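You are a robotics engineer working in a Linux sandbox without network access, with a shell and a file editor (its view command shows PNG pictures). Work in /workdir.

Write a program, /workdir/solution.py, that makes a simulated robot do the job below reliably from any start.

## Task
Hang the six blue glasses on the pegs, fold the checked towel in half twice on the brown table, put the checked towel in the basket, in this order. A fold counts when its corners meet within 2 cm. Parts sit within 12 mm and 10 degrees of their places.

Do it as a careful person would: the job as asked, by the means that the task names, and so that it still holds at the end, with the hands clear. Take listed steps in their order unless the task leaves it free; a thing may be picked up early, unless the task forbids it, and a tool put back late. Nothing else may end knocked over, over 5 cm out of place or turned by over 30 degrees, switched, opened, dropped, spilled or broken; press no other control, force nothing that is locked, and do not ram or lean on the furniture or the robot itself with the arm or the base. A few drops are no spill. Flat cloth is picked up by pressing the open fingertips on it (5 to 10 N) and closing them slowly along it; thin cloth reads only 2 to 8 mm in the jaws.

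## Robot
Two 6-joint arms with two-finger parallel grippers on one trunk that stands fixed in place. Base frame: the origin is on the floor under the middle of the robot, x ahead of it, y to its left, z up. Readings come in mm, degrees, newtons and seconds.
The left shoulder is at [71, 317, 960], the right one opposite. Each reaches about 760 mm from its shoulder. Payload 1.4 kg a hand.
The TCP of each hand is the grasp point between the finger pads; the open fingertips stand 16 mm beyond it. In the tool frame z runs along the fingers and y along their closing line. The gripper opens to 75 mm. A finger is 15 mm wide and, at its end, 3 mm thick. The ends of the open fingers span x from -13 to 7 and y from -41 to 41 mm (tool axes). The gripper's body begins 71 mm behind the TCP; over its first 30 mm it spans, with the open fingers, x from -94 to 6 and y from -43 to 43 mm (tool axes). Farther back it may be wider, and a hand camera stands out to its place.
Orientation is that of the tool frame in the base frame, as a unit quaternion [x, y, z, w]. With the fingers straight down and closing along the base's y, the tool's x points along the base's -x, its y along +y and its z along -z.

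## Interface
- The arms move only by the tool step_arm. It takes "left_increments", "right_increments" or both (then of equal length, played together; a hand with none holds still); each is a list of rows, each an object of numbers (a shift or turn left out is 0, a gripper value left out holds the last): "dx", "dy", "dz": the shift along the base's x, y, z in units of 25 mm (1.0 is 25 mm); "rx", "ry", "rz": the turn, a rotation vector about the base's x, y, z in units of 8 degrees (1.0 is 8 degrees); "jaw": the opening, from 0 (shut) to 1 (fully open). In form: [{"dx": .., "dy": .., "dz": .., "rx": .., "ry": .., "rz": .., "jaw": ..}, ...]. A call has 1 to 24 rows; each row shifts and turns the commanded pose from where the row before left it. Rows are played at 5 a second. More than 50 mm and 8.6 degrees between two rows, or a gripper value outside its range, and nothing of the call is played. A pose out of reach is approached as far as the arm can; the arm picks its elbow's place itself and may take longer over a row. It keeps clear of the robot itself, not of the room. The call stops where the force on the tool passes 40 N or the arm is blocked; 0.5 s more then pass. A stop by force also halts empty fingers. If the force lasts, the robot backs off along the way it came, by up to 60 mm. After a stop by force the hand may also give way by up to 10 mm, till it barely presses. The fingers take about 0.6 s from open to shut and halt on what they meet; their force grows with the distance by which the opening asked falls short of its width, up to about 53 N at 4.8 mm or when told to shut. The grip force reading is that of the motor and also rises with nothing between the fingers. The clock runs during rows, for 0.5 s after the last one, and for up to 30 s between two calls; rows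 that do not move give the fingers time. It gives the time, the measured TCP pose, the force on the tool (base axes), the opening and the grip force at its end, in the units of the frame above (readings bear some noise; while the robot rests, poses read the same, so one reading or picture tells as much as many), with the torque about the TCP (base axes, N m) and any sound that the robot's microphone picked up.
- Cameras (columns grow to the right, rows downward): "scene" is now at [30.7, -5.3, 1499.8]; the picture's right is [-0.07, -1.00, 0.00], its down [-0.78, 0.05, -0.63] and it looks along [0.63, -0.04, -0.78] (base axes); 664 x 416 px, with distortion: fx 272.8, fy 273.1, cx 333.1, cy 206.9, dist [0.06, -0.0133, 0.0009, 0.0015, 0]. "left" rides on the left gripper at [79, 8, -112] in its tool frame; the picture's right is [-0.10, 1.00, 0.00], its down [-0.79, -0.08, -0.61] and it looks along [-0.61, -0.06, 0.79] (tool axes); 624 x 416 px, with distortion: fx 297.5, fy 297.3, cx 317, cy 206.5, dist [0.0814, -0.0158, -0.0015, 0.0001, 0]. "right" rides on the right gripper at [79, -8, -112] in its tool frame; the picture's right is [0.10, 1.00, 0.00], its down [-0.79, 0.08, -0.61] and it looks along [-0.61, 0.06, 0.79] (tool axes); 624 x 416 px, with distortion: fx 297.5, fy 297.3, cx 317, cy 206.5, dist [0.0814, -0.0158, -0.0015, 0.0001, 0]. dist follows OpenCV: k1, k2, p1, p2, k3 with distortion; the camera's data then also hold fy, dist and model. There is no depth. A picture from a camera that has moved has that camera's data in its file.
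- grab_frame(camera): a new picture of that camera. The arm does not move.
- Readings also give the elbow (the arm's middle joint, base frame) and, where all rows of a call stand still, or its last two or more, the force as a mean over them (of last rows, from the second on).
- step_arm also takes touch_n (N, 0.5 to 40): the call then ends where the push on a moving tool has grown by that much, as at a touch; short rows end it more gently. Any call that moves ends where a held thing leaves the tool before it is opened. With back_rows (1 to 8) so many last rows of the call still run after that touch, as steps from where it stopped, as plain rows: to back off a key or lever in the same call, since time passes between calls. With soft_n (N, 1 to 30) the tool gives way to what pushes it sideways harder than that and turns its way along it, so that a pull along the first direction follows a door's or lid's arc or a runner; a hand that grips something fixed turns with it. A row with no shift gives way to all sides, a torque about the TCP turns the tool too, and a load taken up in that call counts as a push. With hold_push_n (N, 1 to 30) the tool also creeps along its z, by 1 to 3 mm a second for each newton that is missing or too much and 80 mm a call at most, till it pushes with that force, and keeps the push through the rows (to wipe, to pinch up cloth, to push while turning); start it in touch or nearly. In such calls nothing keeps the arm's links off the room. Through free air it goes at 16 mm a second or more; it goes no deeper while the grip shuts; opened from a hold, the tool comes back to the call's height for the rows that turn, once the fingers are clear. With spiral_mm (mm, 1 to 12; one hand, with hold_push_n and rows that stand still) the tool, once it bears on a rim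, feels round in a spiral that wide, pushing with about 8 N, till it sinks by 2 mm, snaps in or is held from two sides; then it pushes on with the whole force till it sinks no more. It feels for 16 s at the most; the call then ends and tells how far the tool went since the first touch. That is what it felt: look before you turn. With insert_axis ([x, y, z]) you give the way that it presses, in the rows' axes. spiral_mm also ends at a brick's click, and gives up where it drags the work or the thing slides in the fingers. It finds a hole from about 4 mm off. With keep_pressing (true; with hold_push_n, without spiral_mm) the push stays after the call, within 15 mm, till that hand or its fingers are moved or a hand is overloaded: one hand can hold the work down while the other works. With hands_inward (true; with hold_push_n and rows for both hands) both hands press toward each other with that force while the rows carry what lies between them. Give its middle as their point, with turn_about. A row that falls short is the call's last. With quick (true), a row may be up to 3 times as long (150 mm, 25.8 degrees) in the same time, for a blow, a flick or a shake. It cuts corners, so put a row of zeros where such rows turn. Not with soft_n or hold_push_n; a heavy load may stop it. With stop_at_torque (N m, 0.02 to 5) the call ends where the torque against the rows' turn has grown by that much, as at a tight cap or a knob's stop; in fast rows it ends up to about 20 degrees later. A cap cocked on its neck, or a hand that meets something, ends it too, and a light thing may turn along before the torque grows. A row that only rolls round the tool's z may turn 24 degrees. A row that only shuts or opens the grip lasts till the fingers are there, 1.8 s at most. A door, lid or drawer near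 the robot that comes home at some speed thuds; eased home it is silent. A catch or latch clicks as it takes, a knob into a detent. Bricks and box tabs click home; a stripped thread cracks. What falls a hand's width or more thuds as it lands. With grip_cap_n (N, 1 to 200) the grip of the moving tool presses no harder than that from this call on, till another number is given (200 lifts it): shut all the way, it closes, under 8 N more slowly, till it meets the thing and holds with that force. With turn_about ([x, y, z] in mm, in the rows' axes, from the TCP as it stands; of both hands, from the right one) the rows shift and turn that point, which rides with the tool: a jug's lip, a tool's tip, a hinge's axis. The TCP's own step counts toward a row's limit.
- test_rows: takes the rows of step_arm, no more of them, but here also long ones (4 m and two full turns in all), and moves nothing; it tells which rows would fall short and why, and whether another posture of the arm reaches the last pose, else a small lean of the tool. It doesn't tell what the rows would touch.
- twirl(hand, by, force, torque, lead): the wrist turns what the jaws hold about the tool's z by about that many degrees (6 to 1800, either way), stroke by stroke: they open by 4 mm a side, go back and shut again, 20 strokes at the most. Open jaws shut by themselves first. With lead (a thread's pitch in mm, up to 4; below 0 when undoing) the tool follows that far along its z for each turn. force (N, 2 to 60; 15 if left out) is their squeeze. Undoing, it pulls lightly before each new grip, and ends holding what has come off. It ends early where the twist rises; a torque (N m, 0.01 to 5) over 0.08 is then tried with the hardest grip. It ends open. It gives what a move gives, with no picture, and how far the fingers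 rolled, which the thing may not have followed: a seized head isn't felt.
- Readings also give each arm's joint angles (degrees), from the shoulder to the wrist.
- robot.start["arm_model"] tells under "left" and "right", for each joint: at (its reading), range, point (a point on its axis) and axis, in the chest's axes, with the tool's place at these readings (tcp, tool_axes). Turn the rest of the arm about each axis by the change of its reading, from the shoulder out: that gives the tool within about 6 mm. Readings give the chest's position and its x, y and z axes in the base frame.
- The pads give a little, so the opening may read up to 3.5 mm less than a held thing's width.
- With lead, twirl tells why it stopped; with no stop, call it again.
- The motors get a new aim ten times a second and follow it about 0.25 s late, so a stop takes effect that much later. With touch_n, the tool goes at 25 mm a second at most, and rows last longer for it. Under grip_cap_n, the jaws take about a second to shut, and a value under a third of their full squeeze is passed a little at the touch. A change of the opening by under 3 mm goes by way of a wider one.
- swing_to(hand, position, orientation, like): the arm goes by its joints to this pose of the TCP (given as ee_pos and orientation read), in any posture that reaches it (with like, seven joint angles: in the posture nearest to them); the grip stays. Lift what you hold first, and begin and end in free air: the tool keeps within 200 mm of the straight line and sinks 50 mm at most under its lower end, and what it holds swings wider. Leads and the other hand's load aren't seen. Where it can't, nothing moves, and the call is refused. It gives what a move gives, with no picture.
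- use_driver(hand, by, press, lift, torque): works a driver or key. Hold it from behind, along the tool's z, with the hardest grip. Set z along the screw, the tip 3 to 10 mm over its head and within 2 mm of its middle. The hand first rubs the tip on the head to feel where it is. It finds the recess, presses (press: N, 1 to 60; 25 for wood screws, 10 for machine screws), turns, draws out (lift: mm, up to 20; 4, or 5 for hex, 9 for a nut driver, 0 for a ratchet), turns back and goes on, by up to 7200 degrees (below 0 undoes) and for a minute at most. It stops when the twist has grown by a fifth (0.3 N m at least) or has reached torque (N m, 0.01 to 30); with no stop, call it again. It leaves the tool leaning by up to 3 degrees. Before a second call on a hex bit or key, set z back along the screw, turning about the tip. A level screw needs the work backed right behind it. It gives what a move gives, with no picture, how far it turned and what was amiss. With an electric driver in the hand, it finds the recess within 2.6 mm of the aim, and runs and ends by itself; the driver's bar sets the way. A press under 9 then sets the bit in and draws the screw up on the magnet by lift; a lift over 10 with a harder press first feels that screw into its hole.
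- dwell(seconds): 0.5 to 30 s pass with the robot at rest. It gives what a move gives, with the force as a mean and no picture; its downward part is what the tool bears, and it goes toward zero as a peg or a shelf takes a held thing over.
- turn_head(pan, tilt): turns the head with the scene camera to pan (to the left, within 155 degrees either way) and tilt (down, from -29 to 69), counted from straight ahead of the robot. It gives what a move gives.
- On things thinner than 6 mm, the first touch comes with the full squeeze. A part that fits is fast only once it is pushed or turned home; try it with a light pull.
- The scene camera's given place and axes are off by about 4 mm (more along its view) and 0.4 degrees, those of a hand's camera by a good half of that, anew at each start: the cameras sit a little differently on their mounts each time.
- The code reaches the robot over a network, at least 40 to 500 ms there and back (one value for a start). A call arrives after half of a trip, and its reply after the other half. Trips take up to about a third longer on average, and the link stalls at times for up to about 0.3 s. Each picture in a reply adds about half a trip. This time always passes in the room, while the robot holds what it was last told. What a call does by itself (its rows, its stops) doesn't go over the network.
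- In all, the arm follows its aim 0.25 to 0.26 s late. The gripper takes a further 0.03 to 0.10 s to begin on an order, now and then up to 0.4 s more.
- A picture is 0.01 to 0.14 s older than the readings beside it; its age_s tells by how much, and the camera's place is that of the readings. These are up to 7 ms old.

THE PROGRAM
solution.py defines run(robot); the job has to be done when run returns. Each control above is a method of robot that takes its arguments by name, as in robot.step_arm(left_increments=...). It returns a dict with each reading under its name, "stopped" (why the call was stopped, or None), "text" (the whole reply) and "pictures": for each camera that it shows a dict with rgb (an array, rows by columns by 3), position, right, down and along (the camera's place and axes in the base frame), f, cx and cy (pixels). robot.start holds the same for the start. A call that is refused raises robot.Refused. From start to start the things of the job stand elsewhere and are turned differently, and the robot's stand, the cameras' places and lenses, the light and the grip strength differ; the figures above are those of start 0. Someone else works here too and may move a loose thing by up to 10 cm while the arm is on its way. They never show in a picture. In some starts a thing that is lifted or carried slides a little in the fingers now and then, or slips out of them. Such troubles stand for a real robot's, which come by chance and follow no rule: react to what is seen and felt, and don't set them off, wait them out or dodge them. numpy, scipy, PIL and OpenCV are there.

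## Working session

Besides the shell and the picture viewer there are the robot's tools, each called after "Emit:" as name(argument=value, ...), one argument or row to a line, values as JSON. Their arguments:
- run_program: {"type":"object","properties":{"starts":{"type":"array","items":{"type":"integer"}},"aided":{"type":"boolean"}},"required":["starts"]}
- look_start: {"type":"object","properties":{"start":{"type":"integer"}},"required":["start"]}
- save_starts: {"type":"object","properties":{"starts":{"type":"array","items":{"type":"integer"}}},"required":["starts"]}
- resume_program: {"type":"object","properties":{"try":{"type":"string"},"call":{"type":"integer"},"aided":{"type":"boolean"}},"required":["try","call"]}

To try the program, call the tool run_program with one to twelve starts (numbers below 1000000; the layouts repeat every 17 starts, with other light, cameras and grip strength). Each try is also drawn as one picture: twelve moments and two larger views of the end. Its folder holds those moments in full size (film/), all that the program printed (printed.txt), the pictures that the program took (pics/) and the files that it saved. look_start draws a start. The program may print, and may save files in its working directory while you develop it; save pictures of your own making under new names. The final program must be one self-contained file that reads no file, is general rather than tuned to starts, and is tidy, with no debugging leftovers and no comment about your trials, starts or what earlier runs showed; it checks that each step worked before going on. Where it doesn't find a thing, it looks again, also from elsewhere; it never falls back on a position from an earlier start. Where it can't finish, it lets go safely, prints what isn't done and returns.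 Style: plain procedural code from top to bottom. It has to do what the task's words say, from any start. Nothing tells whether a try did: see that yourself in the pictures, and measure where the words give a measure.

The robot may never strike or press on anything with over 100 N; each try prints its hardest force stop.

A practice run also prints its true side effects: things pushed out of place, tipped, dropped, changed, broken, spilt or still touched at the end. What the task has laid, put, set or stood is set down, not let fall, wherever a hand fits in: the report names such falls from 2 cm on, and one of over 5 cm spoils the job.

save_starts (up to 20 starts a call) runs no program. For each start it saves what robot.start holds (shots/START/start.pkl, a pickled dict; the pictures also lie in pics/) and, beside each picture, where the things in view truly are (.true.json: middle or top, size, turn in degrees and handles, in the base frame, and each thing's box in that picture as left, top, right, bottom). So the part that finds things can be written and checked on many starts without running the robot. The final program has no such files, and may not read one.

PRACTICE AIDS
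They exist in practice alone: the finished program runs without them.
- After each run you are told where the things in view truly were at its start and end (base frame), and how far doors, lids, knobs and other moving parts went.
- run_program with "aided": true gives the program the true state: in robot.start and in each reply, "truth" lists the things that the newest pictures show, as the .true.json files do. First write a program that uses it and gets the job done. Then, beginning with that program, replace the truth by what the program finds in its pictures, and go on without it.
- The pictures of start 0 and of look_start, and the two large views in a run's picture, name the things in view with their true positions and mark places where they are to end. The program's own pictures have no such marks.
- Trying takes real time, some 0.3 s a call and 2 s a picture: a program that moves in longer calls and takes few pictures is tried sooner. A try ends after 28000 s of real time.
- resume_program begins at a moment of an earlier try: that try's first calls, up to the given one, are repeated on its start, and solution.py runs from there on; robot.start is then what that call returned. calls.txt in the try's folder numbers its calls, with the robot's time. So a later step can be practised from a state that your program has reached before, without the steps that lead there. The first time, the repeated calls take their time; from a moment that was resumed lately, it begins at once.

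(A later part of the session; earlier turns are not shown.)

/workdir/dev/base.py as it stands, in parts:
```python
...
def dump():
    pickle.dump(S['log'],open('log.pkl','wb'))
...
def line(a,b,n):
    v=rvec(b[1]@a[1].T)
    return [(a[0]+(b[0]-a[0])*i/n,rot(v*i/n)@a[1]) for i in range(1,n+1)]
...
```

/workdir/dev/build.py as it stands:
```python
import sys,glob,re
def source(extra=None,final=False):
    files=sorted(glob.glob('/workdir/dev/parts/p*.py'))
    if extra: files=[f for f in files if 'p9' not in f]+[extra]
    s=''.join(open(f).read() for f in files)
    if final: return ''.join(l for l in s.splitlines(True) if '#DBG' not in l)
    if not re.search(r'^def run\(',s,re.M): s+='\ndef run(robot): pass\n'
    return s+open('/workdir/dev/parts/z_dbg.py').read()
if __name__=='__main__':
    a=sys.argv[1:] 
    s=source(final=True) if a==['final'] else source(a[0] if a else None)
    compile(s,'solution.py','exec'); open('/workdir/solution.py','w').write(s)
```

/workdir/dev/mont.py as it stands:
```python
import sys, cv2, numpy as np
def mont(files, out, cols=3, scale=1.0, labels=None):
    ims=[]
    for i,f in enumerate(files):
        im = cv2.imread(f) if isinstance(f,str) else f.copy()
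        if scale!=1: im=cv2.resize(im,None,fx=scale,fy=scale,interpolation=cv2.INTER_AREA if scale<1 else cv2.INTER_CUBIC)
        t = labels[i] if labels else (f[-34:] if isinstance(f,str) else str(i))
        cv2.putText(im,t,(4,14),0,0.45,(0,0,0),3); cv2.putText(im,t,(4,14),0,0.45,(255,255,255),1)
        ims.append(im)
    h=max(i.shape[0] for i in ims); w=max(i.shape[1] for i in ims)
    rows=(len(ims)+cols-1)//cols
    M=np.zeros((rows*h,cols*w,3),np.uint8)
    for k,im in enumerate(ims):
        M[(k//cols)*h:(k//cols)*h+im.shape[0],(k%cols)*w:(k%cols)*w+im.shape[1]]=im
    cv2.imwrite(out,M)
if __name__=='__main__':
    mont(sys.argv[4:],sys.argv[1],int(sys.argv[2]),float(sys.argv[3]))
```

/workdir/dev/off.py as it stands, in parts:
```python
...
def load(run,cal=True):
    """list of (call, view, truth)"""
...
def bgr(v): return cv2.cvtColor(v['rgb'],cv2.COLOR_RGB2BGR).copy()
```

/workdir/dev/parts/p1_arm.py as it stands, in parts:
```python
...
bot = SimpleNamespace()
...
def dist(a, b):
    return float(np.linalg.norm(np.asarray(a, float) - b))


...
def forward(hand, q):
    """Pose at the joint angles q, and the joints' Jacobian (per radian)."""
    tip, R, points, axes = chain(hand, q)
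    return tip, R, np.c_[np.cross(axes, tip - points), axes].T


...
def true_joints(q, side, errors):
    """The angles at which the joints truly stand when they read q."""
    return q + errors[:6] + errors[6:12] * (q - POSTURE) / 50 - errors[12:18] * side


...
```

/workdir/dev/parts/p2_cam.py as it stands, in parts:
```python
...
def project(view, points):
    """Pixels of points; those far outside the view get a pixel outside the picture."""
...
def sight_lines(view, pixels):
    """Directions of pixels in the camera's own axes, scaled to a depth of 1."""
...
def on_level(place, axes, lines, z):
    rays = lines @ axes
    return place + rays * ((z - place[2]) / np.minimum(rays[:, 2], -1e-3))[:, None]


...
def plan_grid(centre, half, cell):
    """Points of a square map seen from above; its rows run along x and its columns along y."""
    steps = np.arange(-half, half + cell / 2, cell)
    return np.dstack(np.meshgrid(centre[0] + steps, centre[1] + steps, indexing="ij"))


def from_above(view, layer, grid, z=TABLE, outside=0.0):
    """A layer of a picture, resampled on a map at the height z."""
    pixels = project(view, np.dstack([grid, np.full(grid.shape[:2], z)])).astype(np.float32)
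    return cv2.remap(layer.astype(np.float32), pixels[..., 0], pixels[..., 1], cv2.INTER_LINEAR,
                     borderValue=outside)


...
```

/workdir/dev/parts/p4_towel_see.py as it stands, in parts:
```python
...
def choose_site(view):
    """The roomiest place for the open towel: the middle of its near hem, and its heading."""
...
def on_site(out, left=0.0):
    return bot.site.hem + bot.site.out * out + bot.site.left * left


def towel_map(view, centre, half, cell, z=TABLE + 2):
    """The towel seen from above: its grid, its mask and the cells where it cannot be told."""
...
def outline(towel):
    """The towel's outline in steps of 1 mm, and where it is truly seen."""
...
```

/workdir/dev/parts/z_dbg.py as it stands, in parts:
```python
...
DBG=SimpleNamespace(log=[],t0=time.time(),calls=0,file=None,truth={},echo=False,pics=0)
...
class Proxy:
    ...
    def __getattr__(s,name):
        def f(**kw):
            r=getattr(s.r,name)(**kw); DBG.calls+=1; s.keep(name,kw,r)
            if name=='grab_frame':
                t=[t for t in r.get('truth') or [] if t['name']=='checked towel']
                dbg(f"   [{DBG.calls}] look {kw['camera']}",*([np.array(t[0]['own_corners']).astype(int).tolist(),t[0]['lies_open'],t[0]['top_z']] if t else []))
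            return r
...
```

```bash
cd /workdir; for s in 54 56 59 60 61 62 63 66 67; do echo "== $s"; grep -E 'MISS|frame|PINCH|CRASH' runs/010_start$s/log.txt | cut -c1-90 | sed -e 's/frame/F/; s/stopped in //; s/the force on the tool passed.*/FORCE/; s/the held thing left.*/LEFT/' | tr '\n' ';' ; echo; done; grep PROBE runs/010_start51/log.txt | cut -c1-400
```

```text
== 54
F 227.26 138.51 area 0.22 filled 0.68 -11.98;PINCH {'left': 2.4, 'right': 4.7};F 369.81 246.52 area 0.64 filled 0.67 11.69;PINCH {'left': 2.5, 'right': 1.4};F 347.9 214.45 area 0.47 filled 0.6 -0.49;PINCH {'left': 7.3, 'right': 2.8};F 330.71 220.91 area 0.45 filled 0.59 3.66;PINCH {'left': 2.4};F 304.03 175.77 area 0.35 filled 0.63 82.98;PINCH {'left': 3.5, 'right': 2.5};F 280.1 267.11 area 0.51 filled 0.65 63.92;PINCH {'left': 3.6, 'right': 2.9};F 296.98 270.47 area 0.5 filled 0.59 -45.0;PINCH {'left': 5.6, 'right': 2.4};F 275.41 273.53 area 0.63 filled 0.8 4.24;PINCH {'left': 5.8, 'right': 2.3};
== 56
MISS the glass is not in the fingers;F 228.41 138.83 area 0.23 filled 0.68 -11.77;PINCH {'left': 2.0, 'right': 3.4};F 354.72 267.69 area 0.71 filled 0.71 35.27;PINCH {'left': 1.7, 'right': 3.9};F 379.29 241.87 area 0.62 filled 0.64 -1.29;PINCH {'left': 2.5, 'right': 2.8};F 393.1 231.96 area 0.64 filled 0.67 -0.25;PINCH {'right': 3.1};F 343.9 141.83 area 0.35 filled 0.68 71.57;MISS an arm fell short of its pose;F 344.39 141.59 area 0.35 filled 0.68 72.3;PINCH {'left': 2.8, 'right': 4.2};F 274.49 251.94 area 0.5 filled 0.68 88.59;MISS the towel is not where it was;F 273.07 251.93 area 0.5 filled 0.69 88.6;PINCH {'left': 3.1, 'right': 2.2};
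== 59
MISS the fingers met something beside the glass;F 226.74 138.14 area 0.23 filled 0.69 -14.62;PINCH {'left': 2.7, 'right': 3.4};F 257.76 224.03 area 0.42 filled 0.69 5.71;MISS row 3 (right hand): FORCE;F 257.76 226.87 area 0.42 filled 0.68 5.71;MISS row 1 (right hand): FORCE;F 257.68 227.3 area 0.42 filled 0.68 5.39;PINCH {'left': 3.0};MISS an arm fell short of its pose;F 332.04 118.17 area 0.33 filled 0.8 -87.01;PINCH {'left': 5.3, 'right': 4.6};F 328.09 206.14 area 0.47 filled 0.66 9.05;MISS the towel is not where it was;F 328.09 206.38 area 0.47 filled 0.66 9.05;MISS the towel is not where it was;F 327.37 205.87 area 0.47 filled 0.66 8.97;PINCH {'left': 4.2};
== 60
MISS row 5 (left hand): FORCE;F 228.19 137.13 area 0.23 filled 0.69 -14.62;PINCH {'left': 2.6, 'right': 4.9};F 314.88 287.74 area 0.64 filled 0.68 32.54;PINCH {'left': 0.0, 'right': 2.3};PINCH {'left': 0.0};F 421.86 167.38 area 0.53 filled 0.71 75.83;PINCH {'left': 2.0, 'right': 1.7};F 308.28 257.56 area 0.5 filled 0.6 -3.29;PINCH {'left': 2.6};F 425.51 203.66 area 0.54 filled 0.6 -81.17;MISS an arm fell short of its pose;F 430.39 203.99 area 0.55 filled 0.6 -82.41;MISS an arm fell short of its pose;F 431.24 199.25 area 0.55 filled 0.61 -79.29;PINCH {'left': 2.6};F 422.61 178.24 area 0.47 filled 0.59 -80.29;PINCH {'left': 2.3, 'right': 2.6};
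== 61
F 232.86 137.69 area 0.23 filled 0.68 -11.16;MISS the towel is not where it was;F 232.69 137.09 area 0.23 filled 0.68 -11.31;MISS the towel is not where it was;F 232.4 136.79 area 0.23 filled 0.69 -11.31;PINCH {'right': 3.0};F 242.99 142.09 area 0.26 filled 0.73 -79.0;PINCH {'left': 3.0, 'right': 3.4};MISS row 1 (left hand): the arm was blocked (hand on something outside); the co;F 268.76 196.11 area 0.4 filled 0.73 8.22;MISS row 9 (right hand): the arm was blocked; the commanded pose is now the mea;F 272.18 191.28 area 0.41 filled 0.74 13.85;MISS row 9 (right hand): the arm was blocked; the commanded pose is now the mea;F 279.39 189.76 area 0.4 filled 0.72 15.95;PINCH {'right': 4.6};F 334.15 126.52 area 0.31 filled 0.7 -82.87;MISS the towel is not where it was;
== 62
MISS the glass is not in the fingers;F 224.31 136.46 area 0.22 filled 0.68 -13.84;PINCH {'left': 2.7, 'right': 3.1};F 349.55 264.16 area 0.67 filled 0.69 16.96;PINCH {'left': 7.1, 'right': 8.0};F 336.91 256.01 area 0.54 filled 0.6 6.27;PINCH {'left': 2.6, 'right': 3.7};F 353.01 257.95 area 0.57 filled 0.6 4.74;PINCH {'left': 2.7};F 410.43 184.73 area 0.55 filled 0.69 79.07;PINCH {'left': 7.7, 'right': 2.6};F 375.25 257.26 area 0.77 filled 0.77 11.53;MISS the towel is not where it was;F 374.6 257.26 area 0.77 filled 0.77 11.53;MISS the towel is not where it was;F 374.95 257.26 area 0.77 filled 0.77 11.53;MISS the towel is not where it was;
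== 63
MISS the glass is not in the fingers;F 231.74 139.7 area 0.23 filled 0.68 -14.04;PINCH {'left': 2.6, 'right': 3.4};F 350.7 272.1 area 0.71 filled 0.71 36.87;MISS row 7 (left hand): LEFT;F 346.34 278.2 area 0.73 filled 0.73 22.52;PINCH {'left': 2.1, 'right': 4.7};F 372.67 246.69 area 0.65 filled 0.68 -2.32;PINCH {'left': 3.4};F 392.27 150.98 area 0.44 filled 0.71 -72.9;PINCH {'left': 3.9, 'right': 1.8};F 417.67 168.67 area 0.4 filled 0.54 12.95;PINCH {'left': 3.4, 'right': 3.6};MISS row 7 (left hand): FORCE;F 390.39 161.19 area 0.4 filled 0.6 -4.14;PINCH {'left': 0.0};MISS row 9 (left hand): FORCE;F 383.53 154.53 area 0.38 filled 0.62 -4.11;PINCH {'left': 2.1, 'right': 4.2};
== 66
F 229.04 136.7 area 0.22 filled 0.67 -12.26;PINCH {'left': 2.8, 'right': 3.4};F 367.48 277.04 area 0.74 filled 0.7 34.38;MISS row 7 (left hand): LEFT;F 366.27 283.09 area 0.78 filled 0.72 26.57;PINCH {'left': 2.8, 'right': 4.5};F 333.84 253.94 area 0.71 filled 0.8 3.77;PINCH {'left': 3.4, 'right': 3.2};F 376.36 233.75 area 0.57 filled 0.62 3.44;PINCH {'left': 0.0, 'right': 2.9};PINCH {'left': 4.6};F 393.47 227.69 area 0.62 filled 0.66 6.24;PINCH {'left': 3.7};F 361.73 124.5 area 0.33 filled 0.7 -77.87;PINCH {'left': 0.0, 'right': 2.5};MISS the towel is not where it was;F 366.63 124.09 area 0.34 filled 0.71 -79.36;MISS an arm fell short of its pose;
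== 67
F 231.89 138.51 area 0.23 filled 0.68 -11.98;PINCH {'left': 1.8, 'right': 2.4};F 358.22 283.09 area 0.87 filled 0.82 26.57;PINCH {'left': 1.9, 'right': 2.2};F 386.19 238.14 area 0.74 filled 0.77 -11.04;PINCH {'left': 2.6, 'right': 2.5};F 374.77 234.33 area 0.74 filled 0.81 -6.98;PINCH {'left': 2.9, 'right': 3.1};F 378.0 231.0 area 0.75 filled 0.81 -0.0;PINCH {'left': 4.8, 'right': 3.1};F 375.0 232.5 area 0.75 filled 0.82 0.0;PINCH {'left': 4.6, 'right': 3.2};F 378.0 234.0 area 0.77 filled 0.84 -0.0;PINCH {'left': 4.7, 'right': 3.9};F 376.1 238.13 area 0.79 filled 0.84 -5.31;PINCH {'left': 3.4, 'right': 3.3};
PROBE 300 870 left hand would fall short: row 9, 10 (row 9: the arm would meet the robot's body; short by 5.0 mm and 0.0 degrees; no clear posture reaches the last pose from here; it does with the tool turned by [-11.0, 11.0, 0.0] degrees about the base axes)
PROBE 300 960 every row is in reach
PROBE 300 1050 left hand would fall short: row 1, 2, 3, 4, 5, 6, 7, 8, 9, 10 (row 1: joint 4 at its end (1 is at the shoulder); short by 36.0 mm and 9.0 degrees; no clear posture reaches the last pose from here; it does with the tool turned by [0.0, -30.0, 0.0] degrees about the base axes)
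PROBE 220 900 every row is in reach
PROBE 220 1030 left hand would fall short: row 1, 2, 3, 4, 5, 6, 7, 8, 9, 10 (row 1: joint 4 at its end (1 is at the shoulder); short by 21.0 mm and 4.0 degrees; no clear posture reaches the last pose from here; it does with the tool turned by [0.0, -15.0, 0.0] degrees about the base axes)
PROBE 120 1030 left hand would fall short: row 1, 2, 3, 4, 5, 6, 7, 8, 9, 10 (row 1: joint 4 at its end (1 is at the shoulder); short by 44.0 mm and 5.0 degrees; no clear posture reaches the last pose from here; it does with the tool turned by [-15.0, 0.0, 0.0] degrees about the base axes)
```

```bash
cd /workdir/dev; cat > show5.py <<'E'
import sys
from off import *
# show5.py cols run ... : the scene pictures from which the towel was judged, seen from above
ims=[];labs=[]
cols=int(sys.argv[1])
for run in sys.argv[2:]:
    lo,hi=0,9999
    if ':' in run: run,c=run.split(':'); lo,hi=map(int,c.split('-'))
    import re
    txt=open(f'/workdir/runs/{run}/log.txt').read()
    m=re.search(r'MARK glasses call (\d+)',txt); first=int(m.group(1)) if m else 0
    site=re.search(r'site \S+ \[\s*(\S+)\s+(\S+?)\s*\]',txt); cx,cy=float(site.group(1))+130,float(site.group(2))
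    for v in load(run):
        if v['name']=='scene' and v['call']>first and lo<=v['call']<=hi:
            g=plan_grid((cx,cy),240,1.25); im=from_above(v,bgr(v),g,752).astype(np.uint8)[::-1,::-1].copy()
            t=v['truth'].get('checked towel')
            if t:
                for i,c in enumerate(t['own_corners']):
                    p=project(v,np.array(c)); q=on_level(v['place'],v['axes'],sight_lines(v,[p]),752)[0]
                    p=(len(g)-1-(q[:2]-g[0,0])/1.25)[::-1].astype(int); cv2.circle(im,tuple(p.tolist()),3,(255,255,0)); cv2.putText(im,str(i),tuple((p+4).tolist()),0,.45,(255,255,0))
            ims.append(im); labs.append(f"{run[9:]} {v['call']} {t['lies_open'] if t else ''} z{t['top_z'] if t else ''}")
mont(ims,'m1.png',cols,min(1,1560/385/cols),labs)
E
python3 show5.py 4 010_start55 010_start67
```

```text
(no output)
```

View /workdir/dev/m1.png

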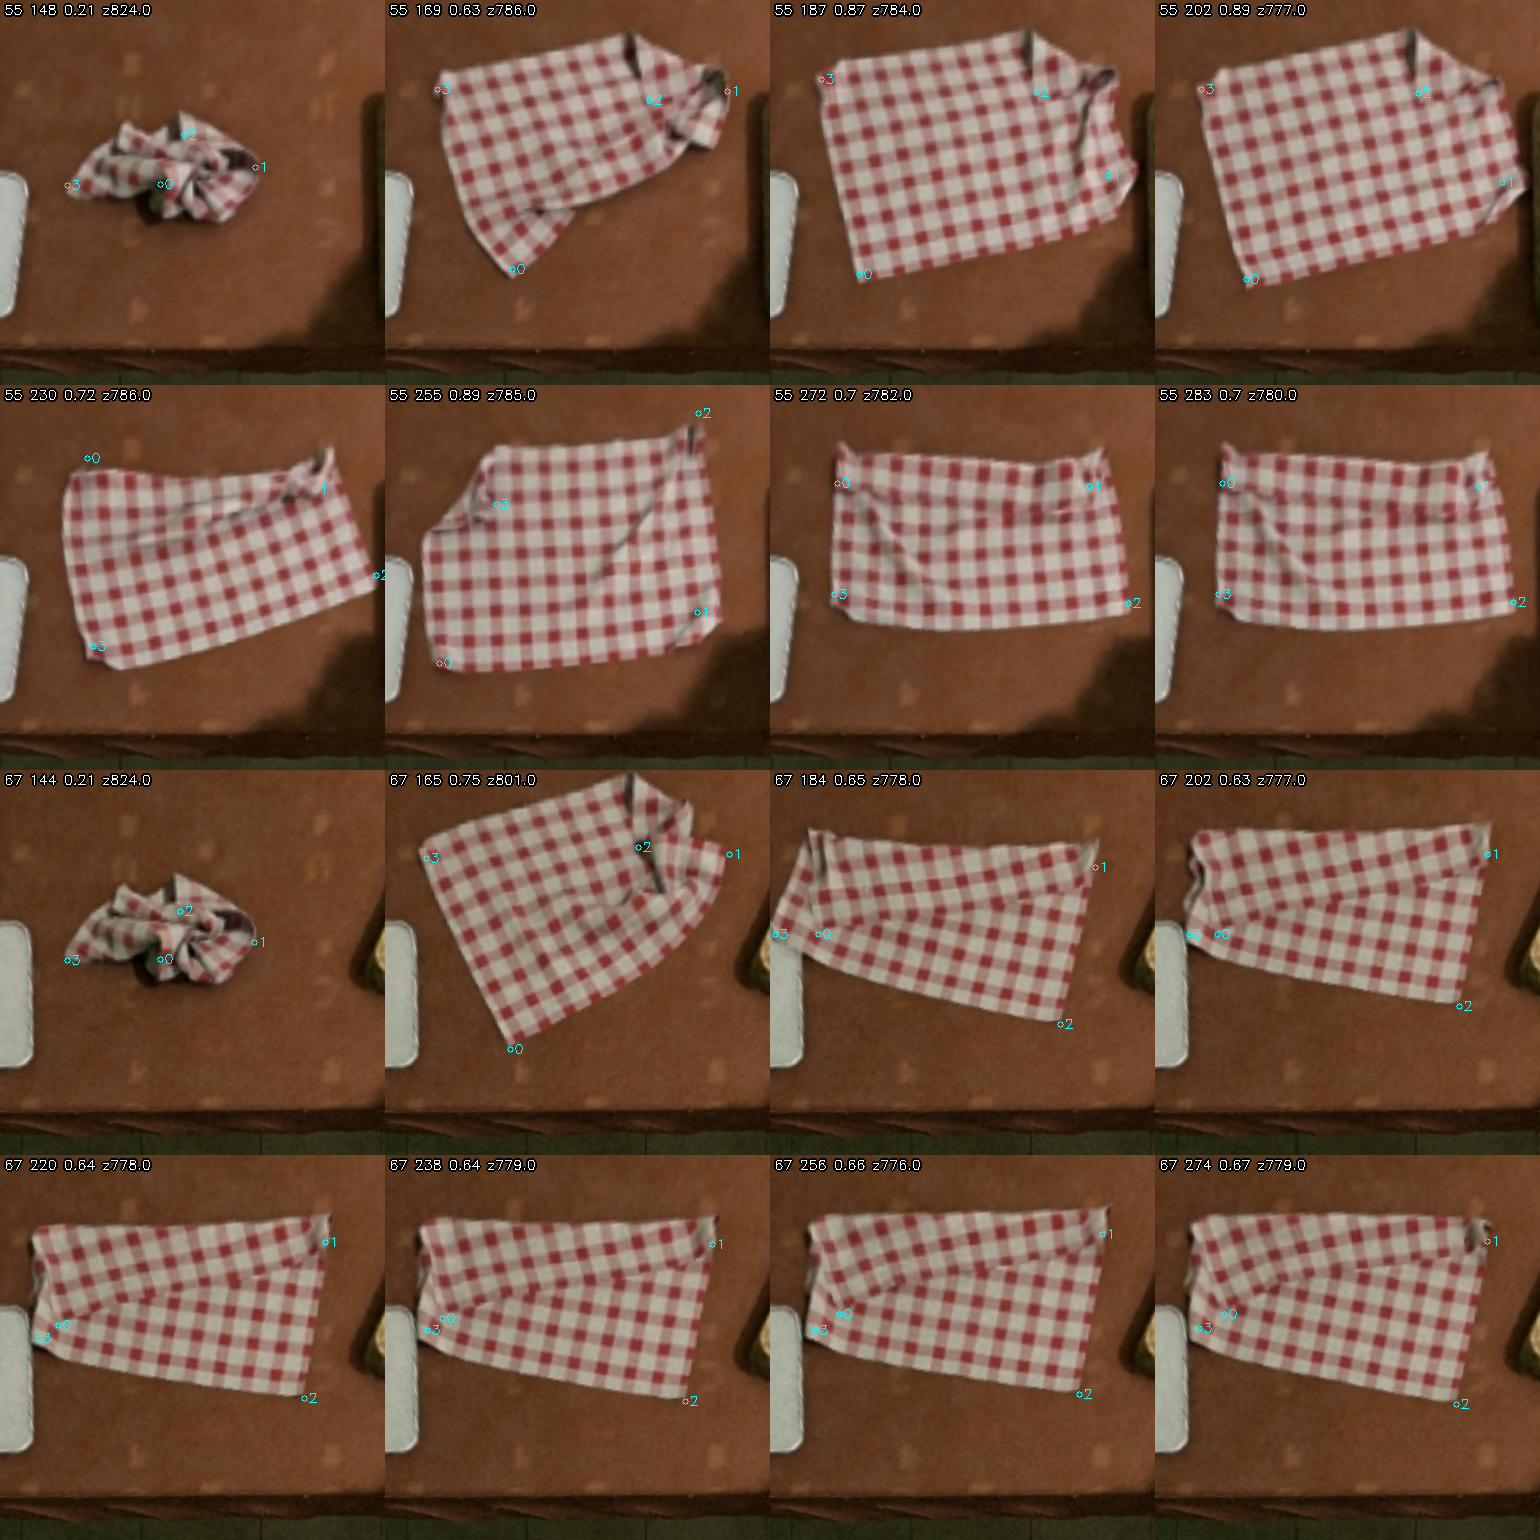

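```bash
cd /workdir; awk '/MARK glasses/{f=1} f' runs/010_start67/log.txt | grep -vE '^\s+\[[0-9]+\] t=' | head -60 | cut -c1-260
```

```text
MARK glasses call 143
   [144] look scene [[460, 39, 751], [474, -77, 763], [480, 14, 813], [459, 156, 751]] 0.21 824.0
tray [412.1 330.    1.1] 0.85
basket [ 506.6 -385.9   65. ] 0.83
site 275.0 [326.3   0. ] 2 15.46
frame 231.89 138.51 area 0.23 filled 0.68 -11.98
places [([427.0, -41.0], 115, 0.28), ([491.0, -85.0], 112, 0.29), ([568.0, 14.0], 118, 0.21), ([555.0, 86.0], 107, 0.45), ([466.0, 161.0], 69, 0.36), ([433.0, 34.0], 146, 0.02)]
pair 1.34 0
   [146] look left [[460, 39, 751], [474, -77, 763], [480, 14, 813], [459, 156, 751]] 0.21 824.0
   [147] look right [[460, 39, 751], [474, -77, 763], [480, 14, 813], [459, 156, 751]] 0.21 824.0
tip [466.1 156.8] moved [ 0.4 -3.9] middle [  4. -18.] cost 10.3
TRY left opening 42 inset -3 askew -8.14 tilt 0.0 angle 69.12
tip [491.2 -75.7] moved [-0.   9.3] middle [ 0. 20.] cost 10.02
TRY right opening 42 inset -3 askew -1.02 tilt 5.0 angle 111.85
PINCH {'left': 1.8, 'right': 2.4}
stretch 184.04 187.34
stretch 219.04 216.26
stretch 254.04 250.22
stretch 289.04 286.4
stretch 324.04 311.41
   [165] look scene [[346, 83, 753], [579, -187, 767], [599, -77, 753], [587, 188, 751]] 0.75 801.0
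basket [ 507.3 -386.4   64.9] 0.83
site 275.0 [326.3   0. ] 2 15.46
frame 358.22 283.09 area 0.87 filled 0.82 26.57
places [([600.0, -188.0], 97, 0.8), ([653.0, -147.0], 108, 0.42), ([696.0, -70.0], 130, 0.21), ([602.0, 202.0], 106, 0.43), ([351.0, 88.0], 92, 0.92), ([542.0, -176.0], 180, 0.0), ([437.0, 132.0], 180, 0.0)]
pair 4.91 0
   [167] look left [[346, 83, 753], [579, -187, 767], [599, -77, 753], [587, 188, 751]] 0.75 801.0
   [168] look right [[346, 83, 753], [579, -187, 767], [599, -77, 753], [587, 188, 751]] 0.75 801.0
tip [439.2 129.2] moved [ 2.2 -2.8] middle [  6. -18.] cost 9.18
TRY left opening 42 inset -3 askew -5.55 tilt 0.0 angle 180.0
tip [ 594.6 -177.7] moved [-5.8 10.7] middle [-8. 18.] cost 9.77
TRY right opening 42 inset -3 askew -2.04 tilt 15.0 angle 97.29
PINCH {'left': 1.9, 'right': 2.2}
stretch 296.21 295.83
stretch 331.21 326.32
stretch 366.21 344.24
   [184] look scene [[490, 179, 754], [574, -167, 753], [375, -122, 758], [481, 228, 767]] 0.65 778.0
basket [ 507.3 -386.4   64.9] 0.83
site 275.0 [326.3   0. ] 2 15.46
frame 386.19 238.14 area 0.74 filled 0.77 -11.04
places [([379.0, -122.0], 95, 0.73), ([611.0, -173.0], 70, 0.58), ([625.0, 191.0], 107, 0.48), ([520.0, 235.0], 180, 0.0), ([394.0, -34.0], 180, 0.0), ([560.0, -164.0], 180, 0.0)]
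pair 5.1 0
   [186] look left [[490, 179, 754], [574, -167, 753], [375, -122, 758], [481, 228, 767]] 0.65 778.0
   [187] look right [[490, 179, 754], [574, -167, 753], [375, -122, 758], [481, 228, 767]] 0.65 778.0
tip [616.1 185. ] moved [-9.3 -6.3] middle [-16.  -8.] cost 7.93
TRY left opening 42 inset -3 askew 19.19 tilt 20.0 angle 106.54
tip [ 589.7 -163. ] moved [-20.9  10.5] middle [-14.  12.] cost 8.49
TRY right opening 42 inset -3 askew -2.43 tilt 15.0 angle 70.4
PINCH {'left': 2.6, 'right': 2.5}
stretch 326.55 319.84
stretch 361.55 333.14
   [202] look scene [[489, 162, 754], [590, -175, 753], [398, -140, 758], [491, 197, 751]] 0.63 777.0
basket [ 505.9 -385.9   64.8] 0.83
site 275.0 [326.3   0. ] 2 15.46
frame 374.77 234.33 area 0.74 filled 0.81 -6.98
places [([402.0, -138.0], 95, 0.67), ([632.0, -180.0], 85, 0.91), ([619.0, 194.0], 104, 0.37), ([476.0, 192.0], 180, 0.0), ([533.0, 206.0], 180, 0.0)]
pair 5.17 0
   [204] look left [[489, 162, 754], [590, -175, 753], [398, -140, 758], [491, 197, 751]] 0.63 777.0
   [205] look right [[489, 162, 754], [590, -175, 753], [398, -140, 758], [491, 197, 751]] 0.63 777.0
tip [612.  182.2] moved [ -7.5 -11.7] middle [-12. -14.] cost 8.56
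```

```bash
cd /workdir/dev; python3 show5.py 5 010_start52:0-215 010_start54:0-205 010_start56:0-205 010_start62:0-205 010_start66:0-215 010_start63:0-210 010_start60:0-200 010_start51:0-190 010_start59:0-185
```

```text
(no output)
```

View /workdir/dev/m1.png

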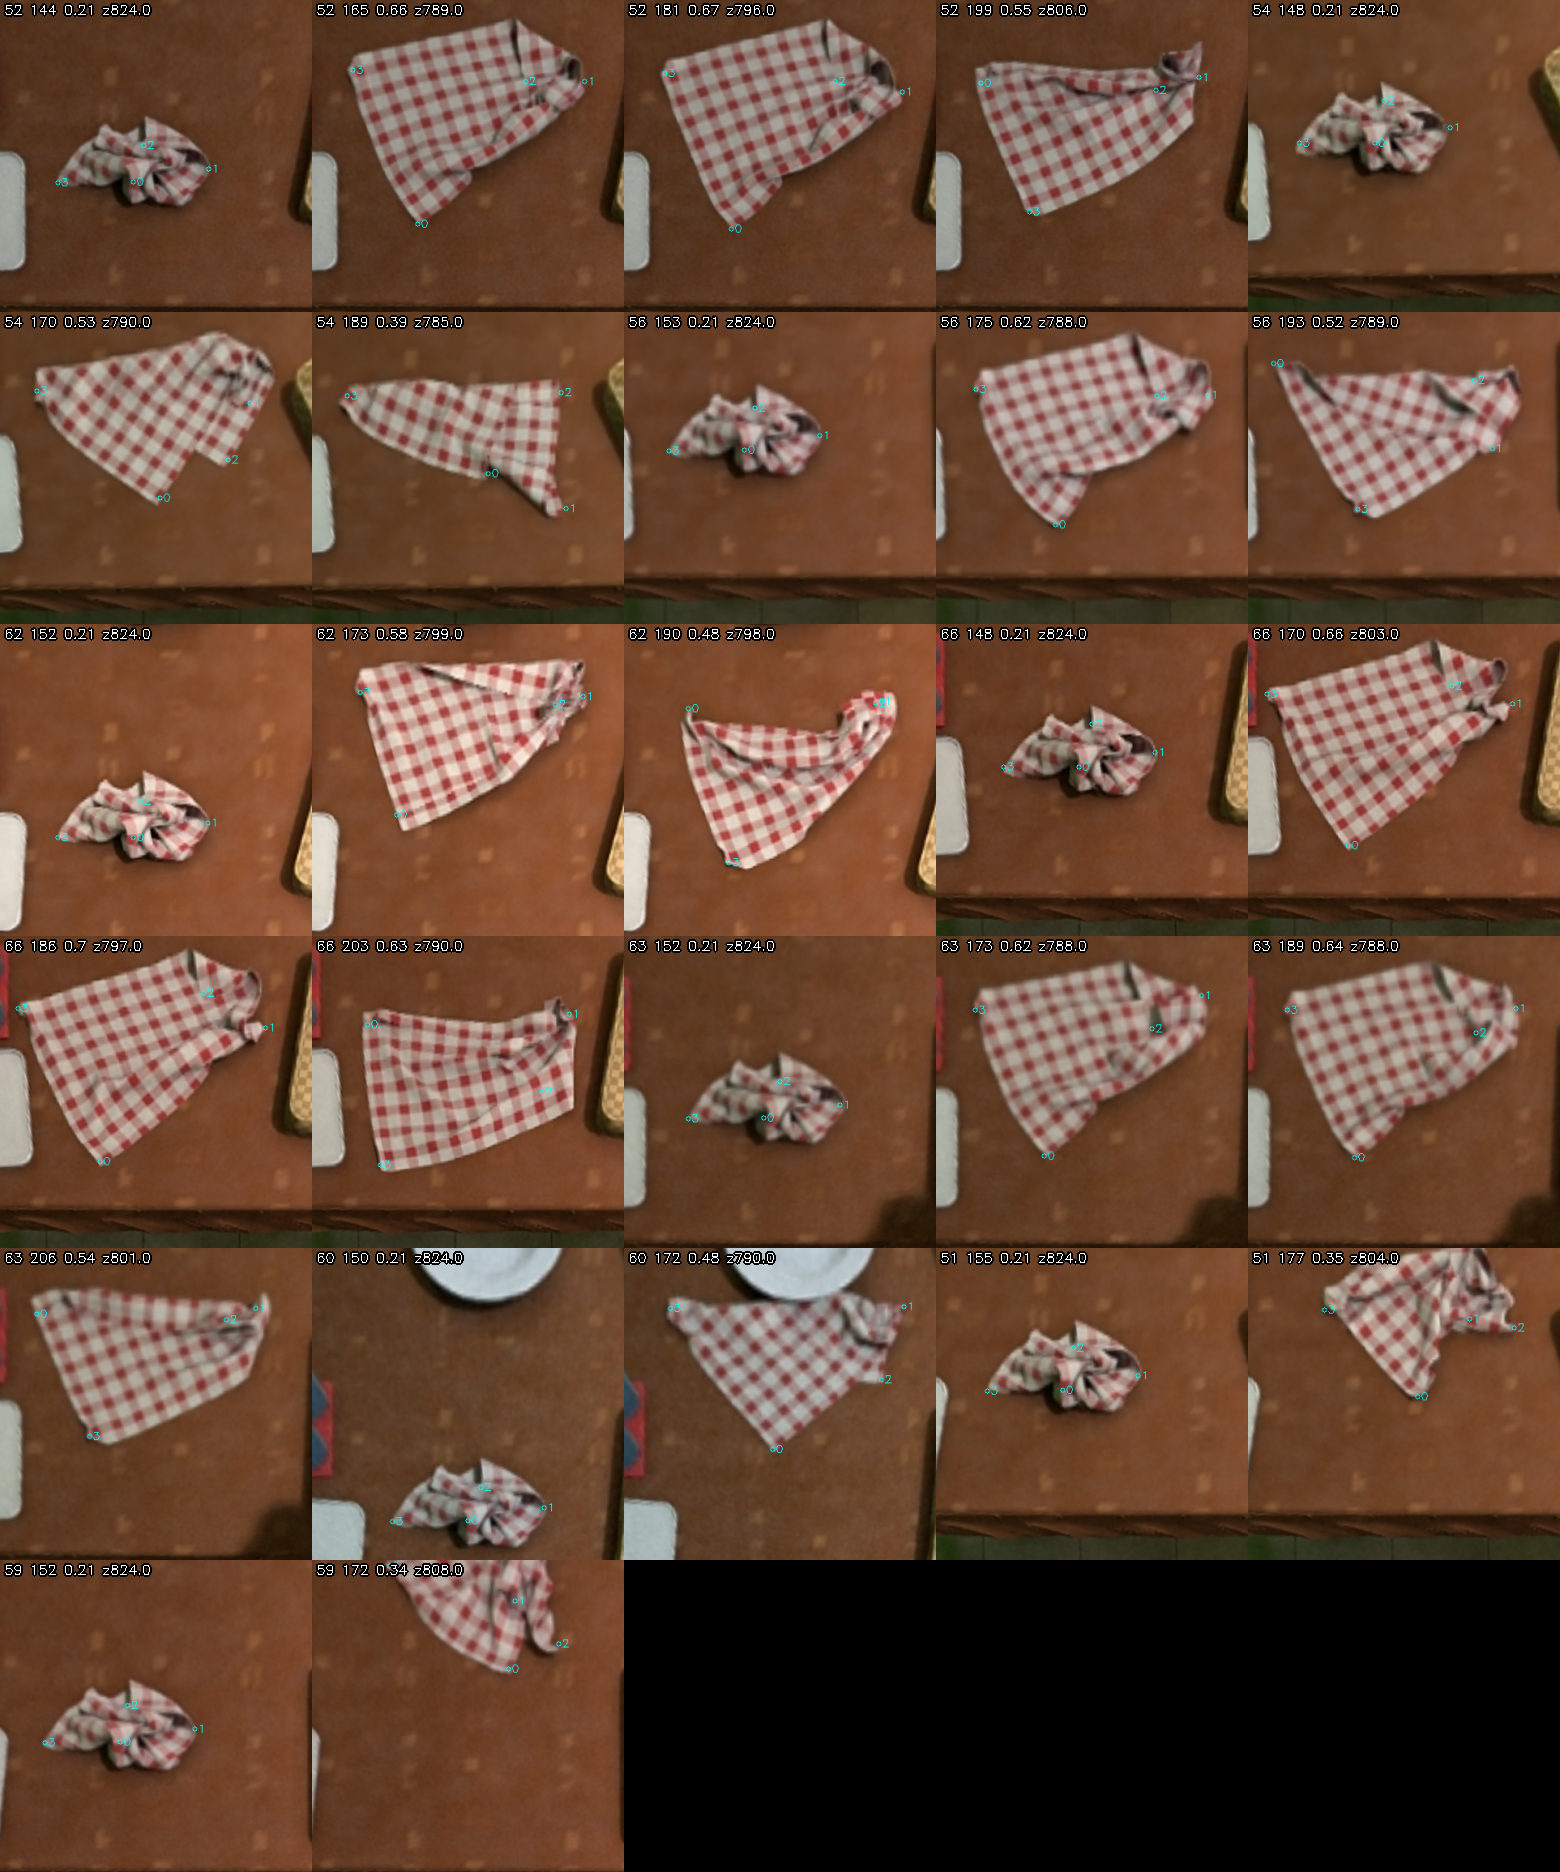

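```bash
cd /workdir/dev; cat > t_pat.py <<'E'
from off import *
ims=[];labs=[]
for run,calls in (('010_start55',(202,255)),):
    for v in load(run):
        if v['call'] in calls:
            g=plan_grid((460,-50),240,0.62); im=from_above(v,bgr(v),g,752).astype(np.uint8)[::-1,::-1].copy(); ims.append(im); labs.append(str(v['call']))
mont(ims,'m1.png',2,1,labs)
ims=[];labs=[]
for run in ('010_start55','010_start67','010_start52','010_start66'):
    for v in load(run):
        t=v['truth'].get('checked towel')
        if v['name']!='scene' and t and v['call']>165:
            p=forward(v['name'],true_joints(v['joints'][v['name']],0,bot.arm[v['name']].errors)); tip=p[0]+p[1][:,2]*90
            d=[dist(tip[:2],c[:2]) for c in t['own_corners']]
            if min(d)<35 and len(ims)<20 and t['own_corners'][np.argmin(d)][2]<756:
                c=t['own_corners'][np.argmin(d)]
                g=plan_grid(c[:2],75,0.5); im=from_above(v,bgr(v),g,752).astype(np.uint8)[::-1,::-1].copy(); cv2.circle(im,(150,150),3,(255,255,0)); ims.append(im); labs.append(f"{run[9:]} {v['call']} c{np.argmin(d)} z{c[2]}")
mont(ims,'m2.png',5,1,labs)
E
python3 t_pat.py
```

```text
(no output)
```

View /workdir/dev/m1.png

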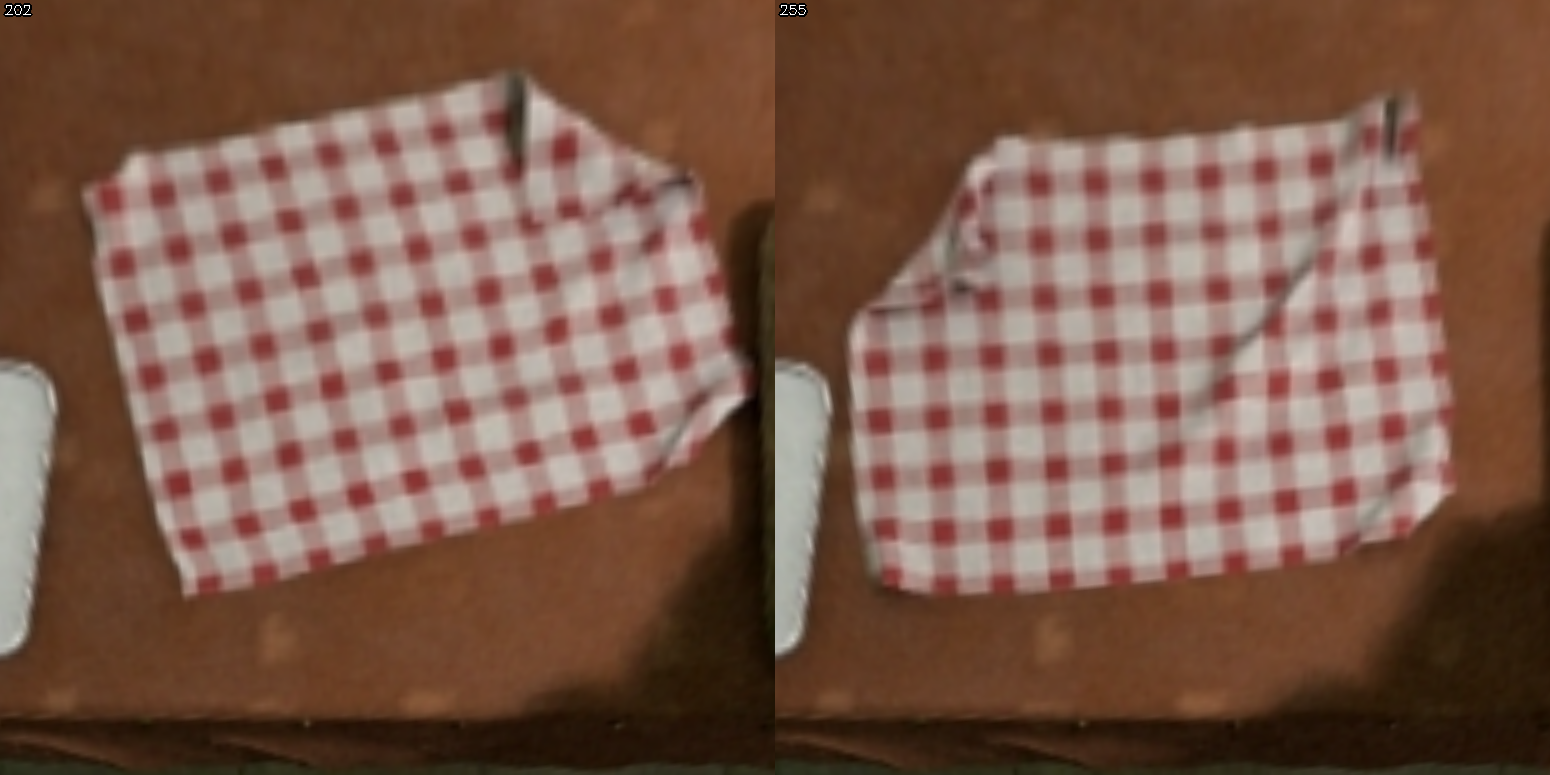

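View /workdir/dev/m2.png

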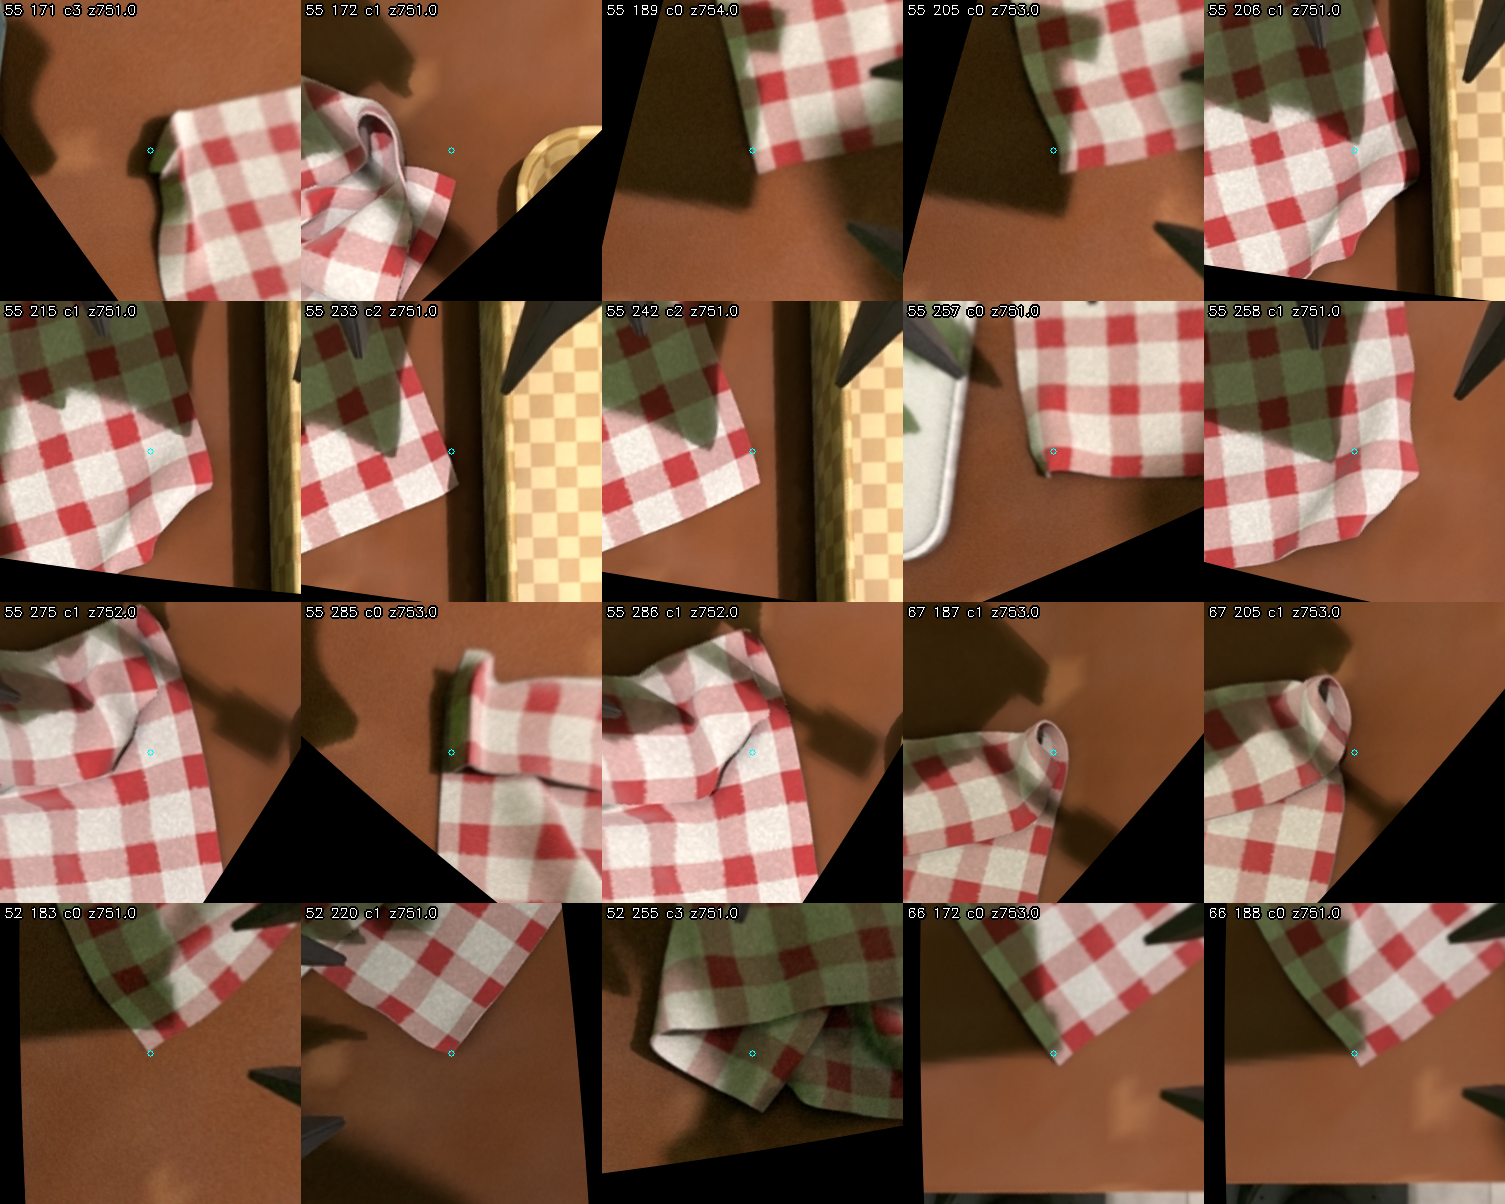

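```bash
cd /workdir/dev; cat > t_hem.py <<'E'
from off import *
import re,sys
def scenes(run):
    txt=open(f'/workdir/runs/{run}/log.txt').read()
    first=int(re.search(r'MARK glasses call (\d+)',txt).group(1))
    keep=pickle.load(open(f'/workdir/runs/{run}/mark_glasses.pkl','rb'))[1]
    V=[v for v in load(run) if v['name']=='scene' and v['call']>first]
    for k in ('stands','tray_seen'): setattr(bot,k,keep[k])
    bot.tray=None; e=DBG.echo; DBG.echo=False; choose_site(V[0]); DBG.echo=e
    return V
if __name__=='__main__':
    D=[]
    for s in (51,52,54,55,56,59,60,61,62,63,66,67):
        for v in scenes(f'010_start{s}'):
            t=towel_map(v,on_site(150),345,1.5)
            D.append(dict(s=s,call=v['call'],mask=t.mask,unknown=t.unknown,g0=t.grid[0,0],u=from_above(v,v['u'],t.grid,752).astype(np.float16),im=from_above(v,bgr(v),t.grid,752).astype(np.uint8),truth=v['truth'].get('checked towel')))
    pickle.dump(D,open('hem.pkl','wb')); print(len(D))
E
time python3 t_hem.py; grep -n "bot.tray\b\|bot.tray =" parts/*.py | head
```

```text
96
parts/p3_glass.py:302:    bot.stands, bot.tray, bot.tray_seen = [], None, None
parts/p4_towel_see.py:61:    if bot.tray is None:
parts/p4_towel_see.py:62:        bot.edge, bot.tray = find_edge(view), find_tray(view)
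parts/p4_towel_see.py:64:    things = np.vstack([box(bot.tray, TRAY), stand_solids(bot.stands[-1])[0],
parts/p4_towel_see.py:85:    things = [box(bot.tray, TRAY)] + stand_solids(bot.stands[-1]) + [solid(foot, GLASS) for foot in pegs(bot.stands[-1])]
real	0m22.076s
user	0m21.811s
sys	0m0.787s
```

```bash
cd /workdir/dev; cat > t_hem2.py <<'E'
from off import *
import sys
D=pickle.load(open('hem.pkl','rb'))
CHECK=35.8
def mk(d):
    n=len(d['mask']); st=np.arange(n)*1.5
    return SimpleNamespace(grid=np.dstack(np.meshgrid(d['g0'][0]+st,d['g0'][1]+st,indexing='ij')),cell=1.5,mask=d['mask'],unknown=d['unknown'],red=d['u'].astype(np.float32))
def stripes(towel,line):
    smooth=ndi.gaussian_filter1d(line,8,axis=0,mode='wrap')
    tangent=np.roll(smooth,-2,0)-np.roll(smooth,2,0); tangent/=np.linalg.norm(tangent,axis=1)[:,None]+1e-9
    inward=np.sign(cv2.contourArea(line.astype(np.float32),True))*tangent[:,::-1]*(-1,1)
    depths=np.arange(18)*2+3.0
    cells=(line[:,None]+inward[:,None]*depths[:,None]-towel.grid[0,0])/towel.cell
    red=ndi.map_coordinates(towel.red,cells.transpose(2,0,1),order=1,mode='nearest')
    return ndi.uniform_filter1d((red*np.exp(2j*np.pi*depths/36)).mean(1),36,mode='wrap')
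if __name__=='__main__':
  ims=[];labs=[]
  for d in D[int(sys.argv[1])::int(sys.argv[2])][:20]:
    t=mk(d); line,seen=outline(t); psi=stripes(t,line)
    im=d['im'].copy(); im=cv2.resize(im,None,fx=1.5,fy=1.5)
    for p,z in zip(line,psi):
        ph=np.angle(z)%(2*np.pi); col=cv2.cvtColor(np.uint8([[[ph/np.pi*90,255,min(255,abs(z)*2000)]]]),cv2.COLOR_HSV2BGR)[0,0].tolist()
        cv2.circle(im,tuple((p-t.grid[0,0])[::-1].astype(int).tolist()),3,col,-1)
    c=(line.max(0)+line.min(0))/2-t.grid[0,0]; c=np.clip(c.astype(int),215,len(im)-215)
    im=im[c[0]-215:c[0]+215,c[1]-215:c[1]+215][::-1,::-1].copy()
    ims.append(im); labs.append(f"{d['s']} {d['call']}")
  mont(ims,'m1.png',5,0.72,labs)
  # phases at true hems
  for d in D:
    if (d['s'],d['call']) in ((55,202),(55,255),(67,165),(66,170),(52,165)):
        t=mk(d); line,seen=outline(t); psi=stripes(t,line); c=np.array(d['truth']['own_corners'])[:,:2]
        for a,b in ((0,1),(1,2),(2,3),(3,0)):
            m=(c[a]+c[b])/2; i=np.linalg.norm(line-m,axis=1).argmin(); z=psi.take(range(i-50,i+50),mode='wrap').mean()
            print(d['s'],d['call'],a,b,round(dist(line[i],m)),round(abs(z),3),round(np.angle(z)%(2*np.pi)/2/np.pi*36,1))
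E
python3 t_hem2.py 1 4
```

```text
52 165 0 1 2 0.068 17.9
52 165 1 2 39 0.011 13.0
52 165 2 3 66 0.047 27.3
52 165 3 0 19 0.077 18.7
55 202 0 1 34 0.074 3.0
55 202 1 2 66 0.061 2.7
55 202 2 3 53 0.034 28.0
55 202 3 0 10 0.061 19.3
55 255 0 1 36 0.078 3.5
55 255 1 2 24 0.065 2.7
55 255 2 3 39 0.045 30.5
55 255 3 0 59 0.061 19.7
66 170 0 1 12 0.082 3.1
66 170 1 2 17 0.055 30.1
66 170 2 3 43 0.051 27.7
66 170 3 0 17 0.069 17.7
67 165 0 1 34 0.084 4.4
67 165 1 2 29 0.032 1.2
67 165 2 3 61 0.049 27.2
67 165 3 0 10 0.077 18.8
```

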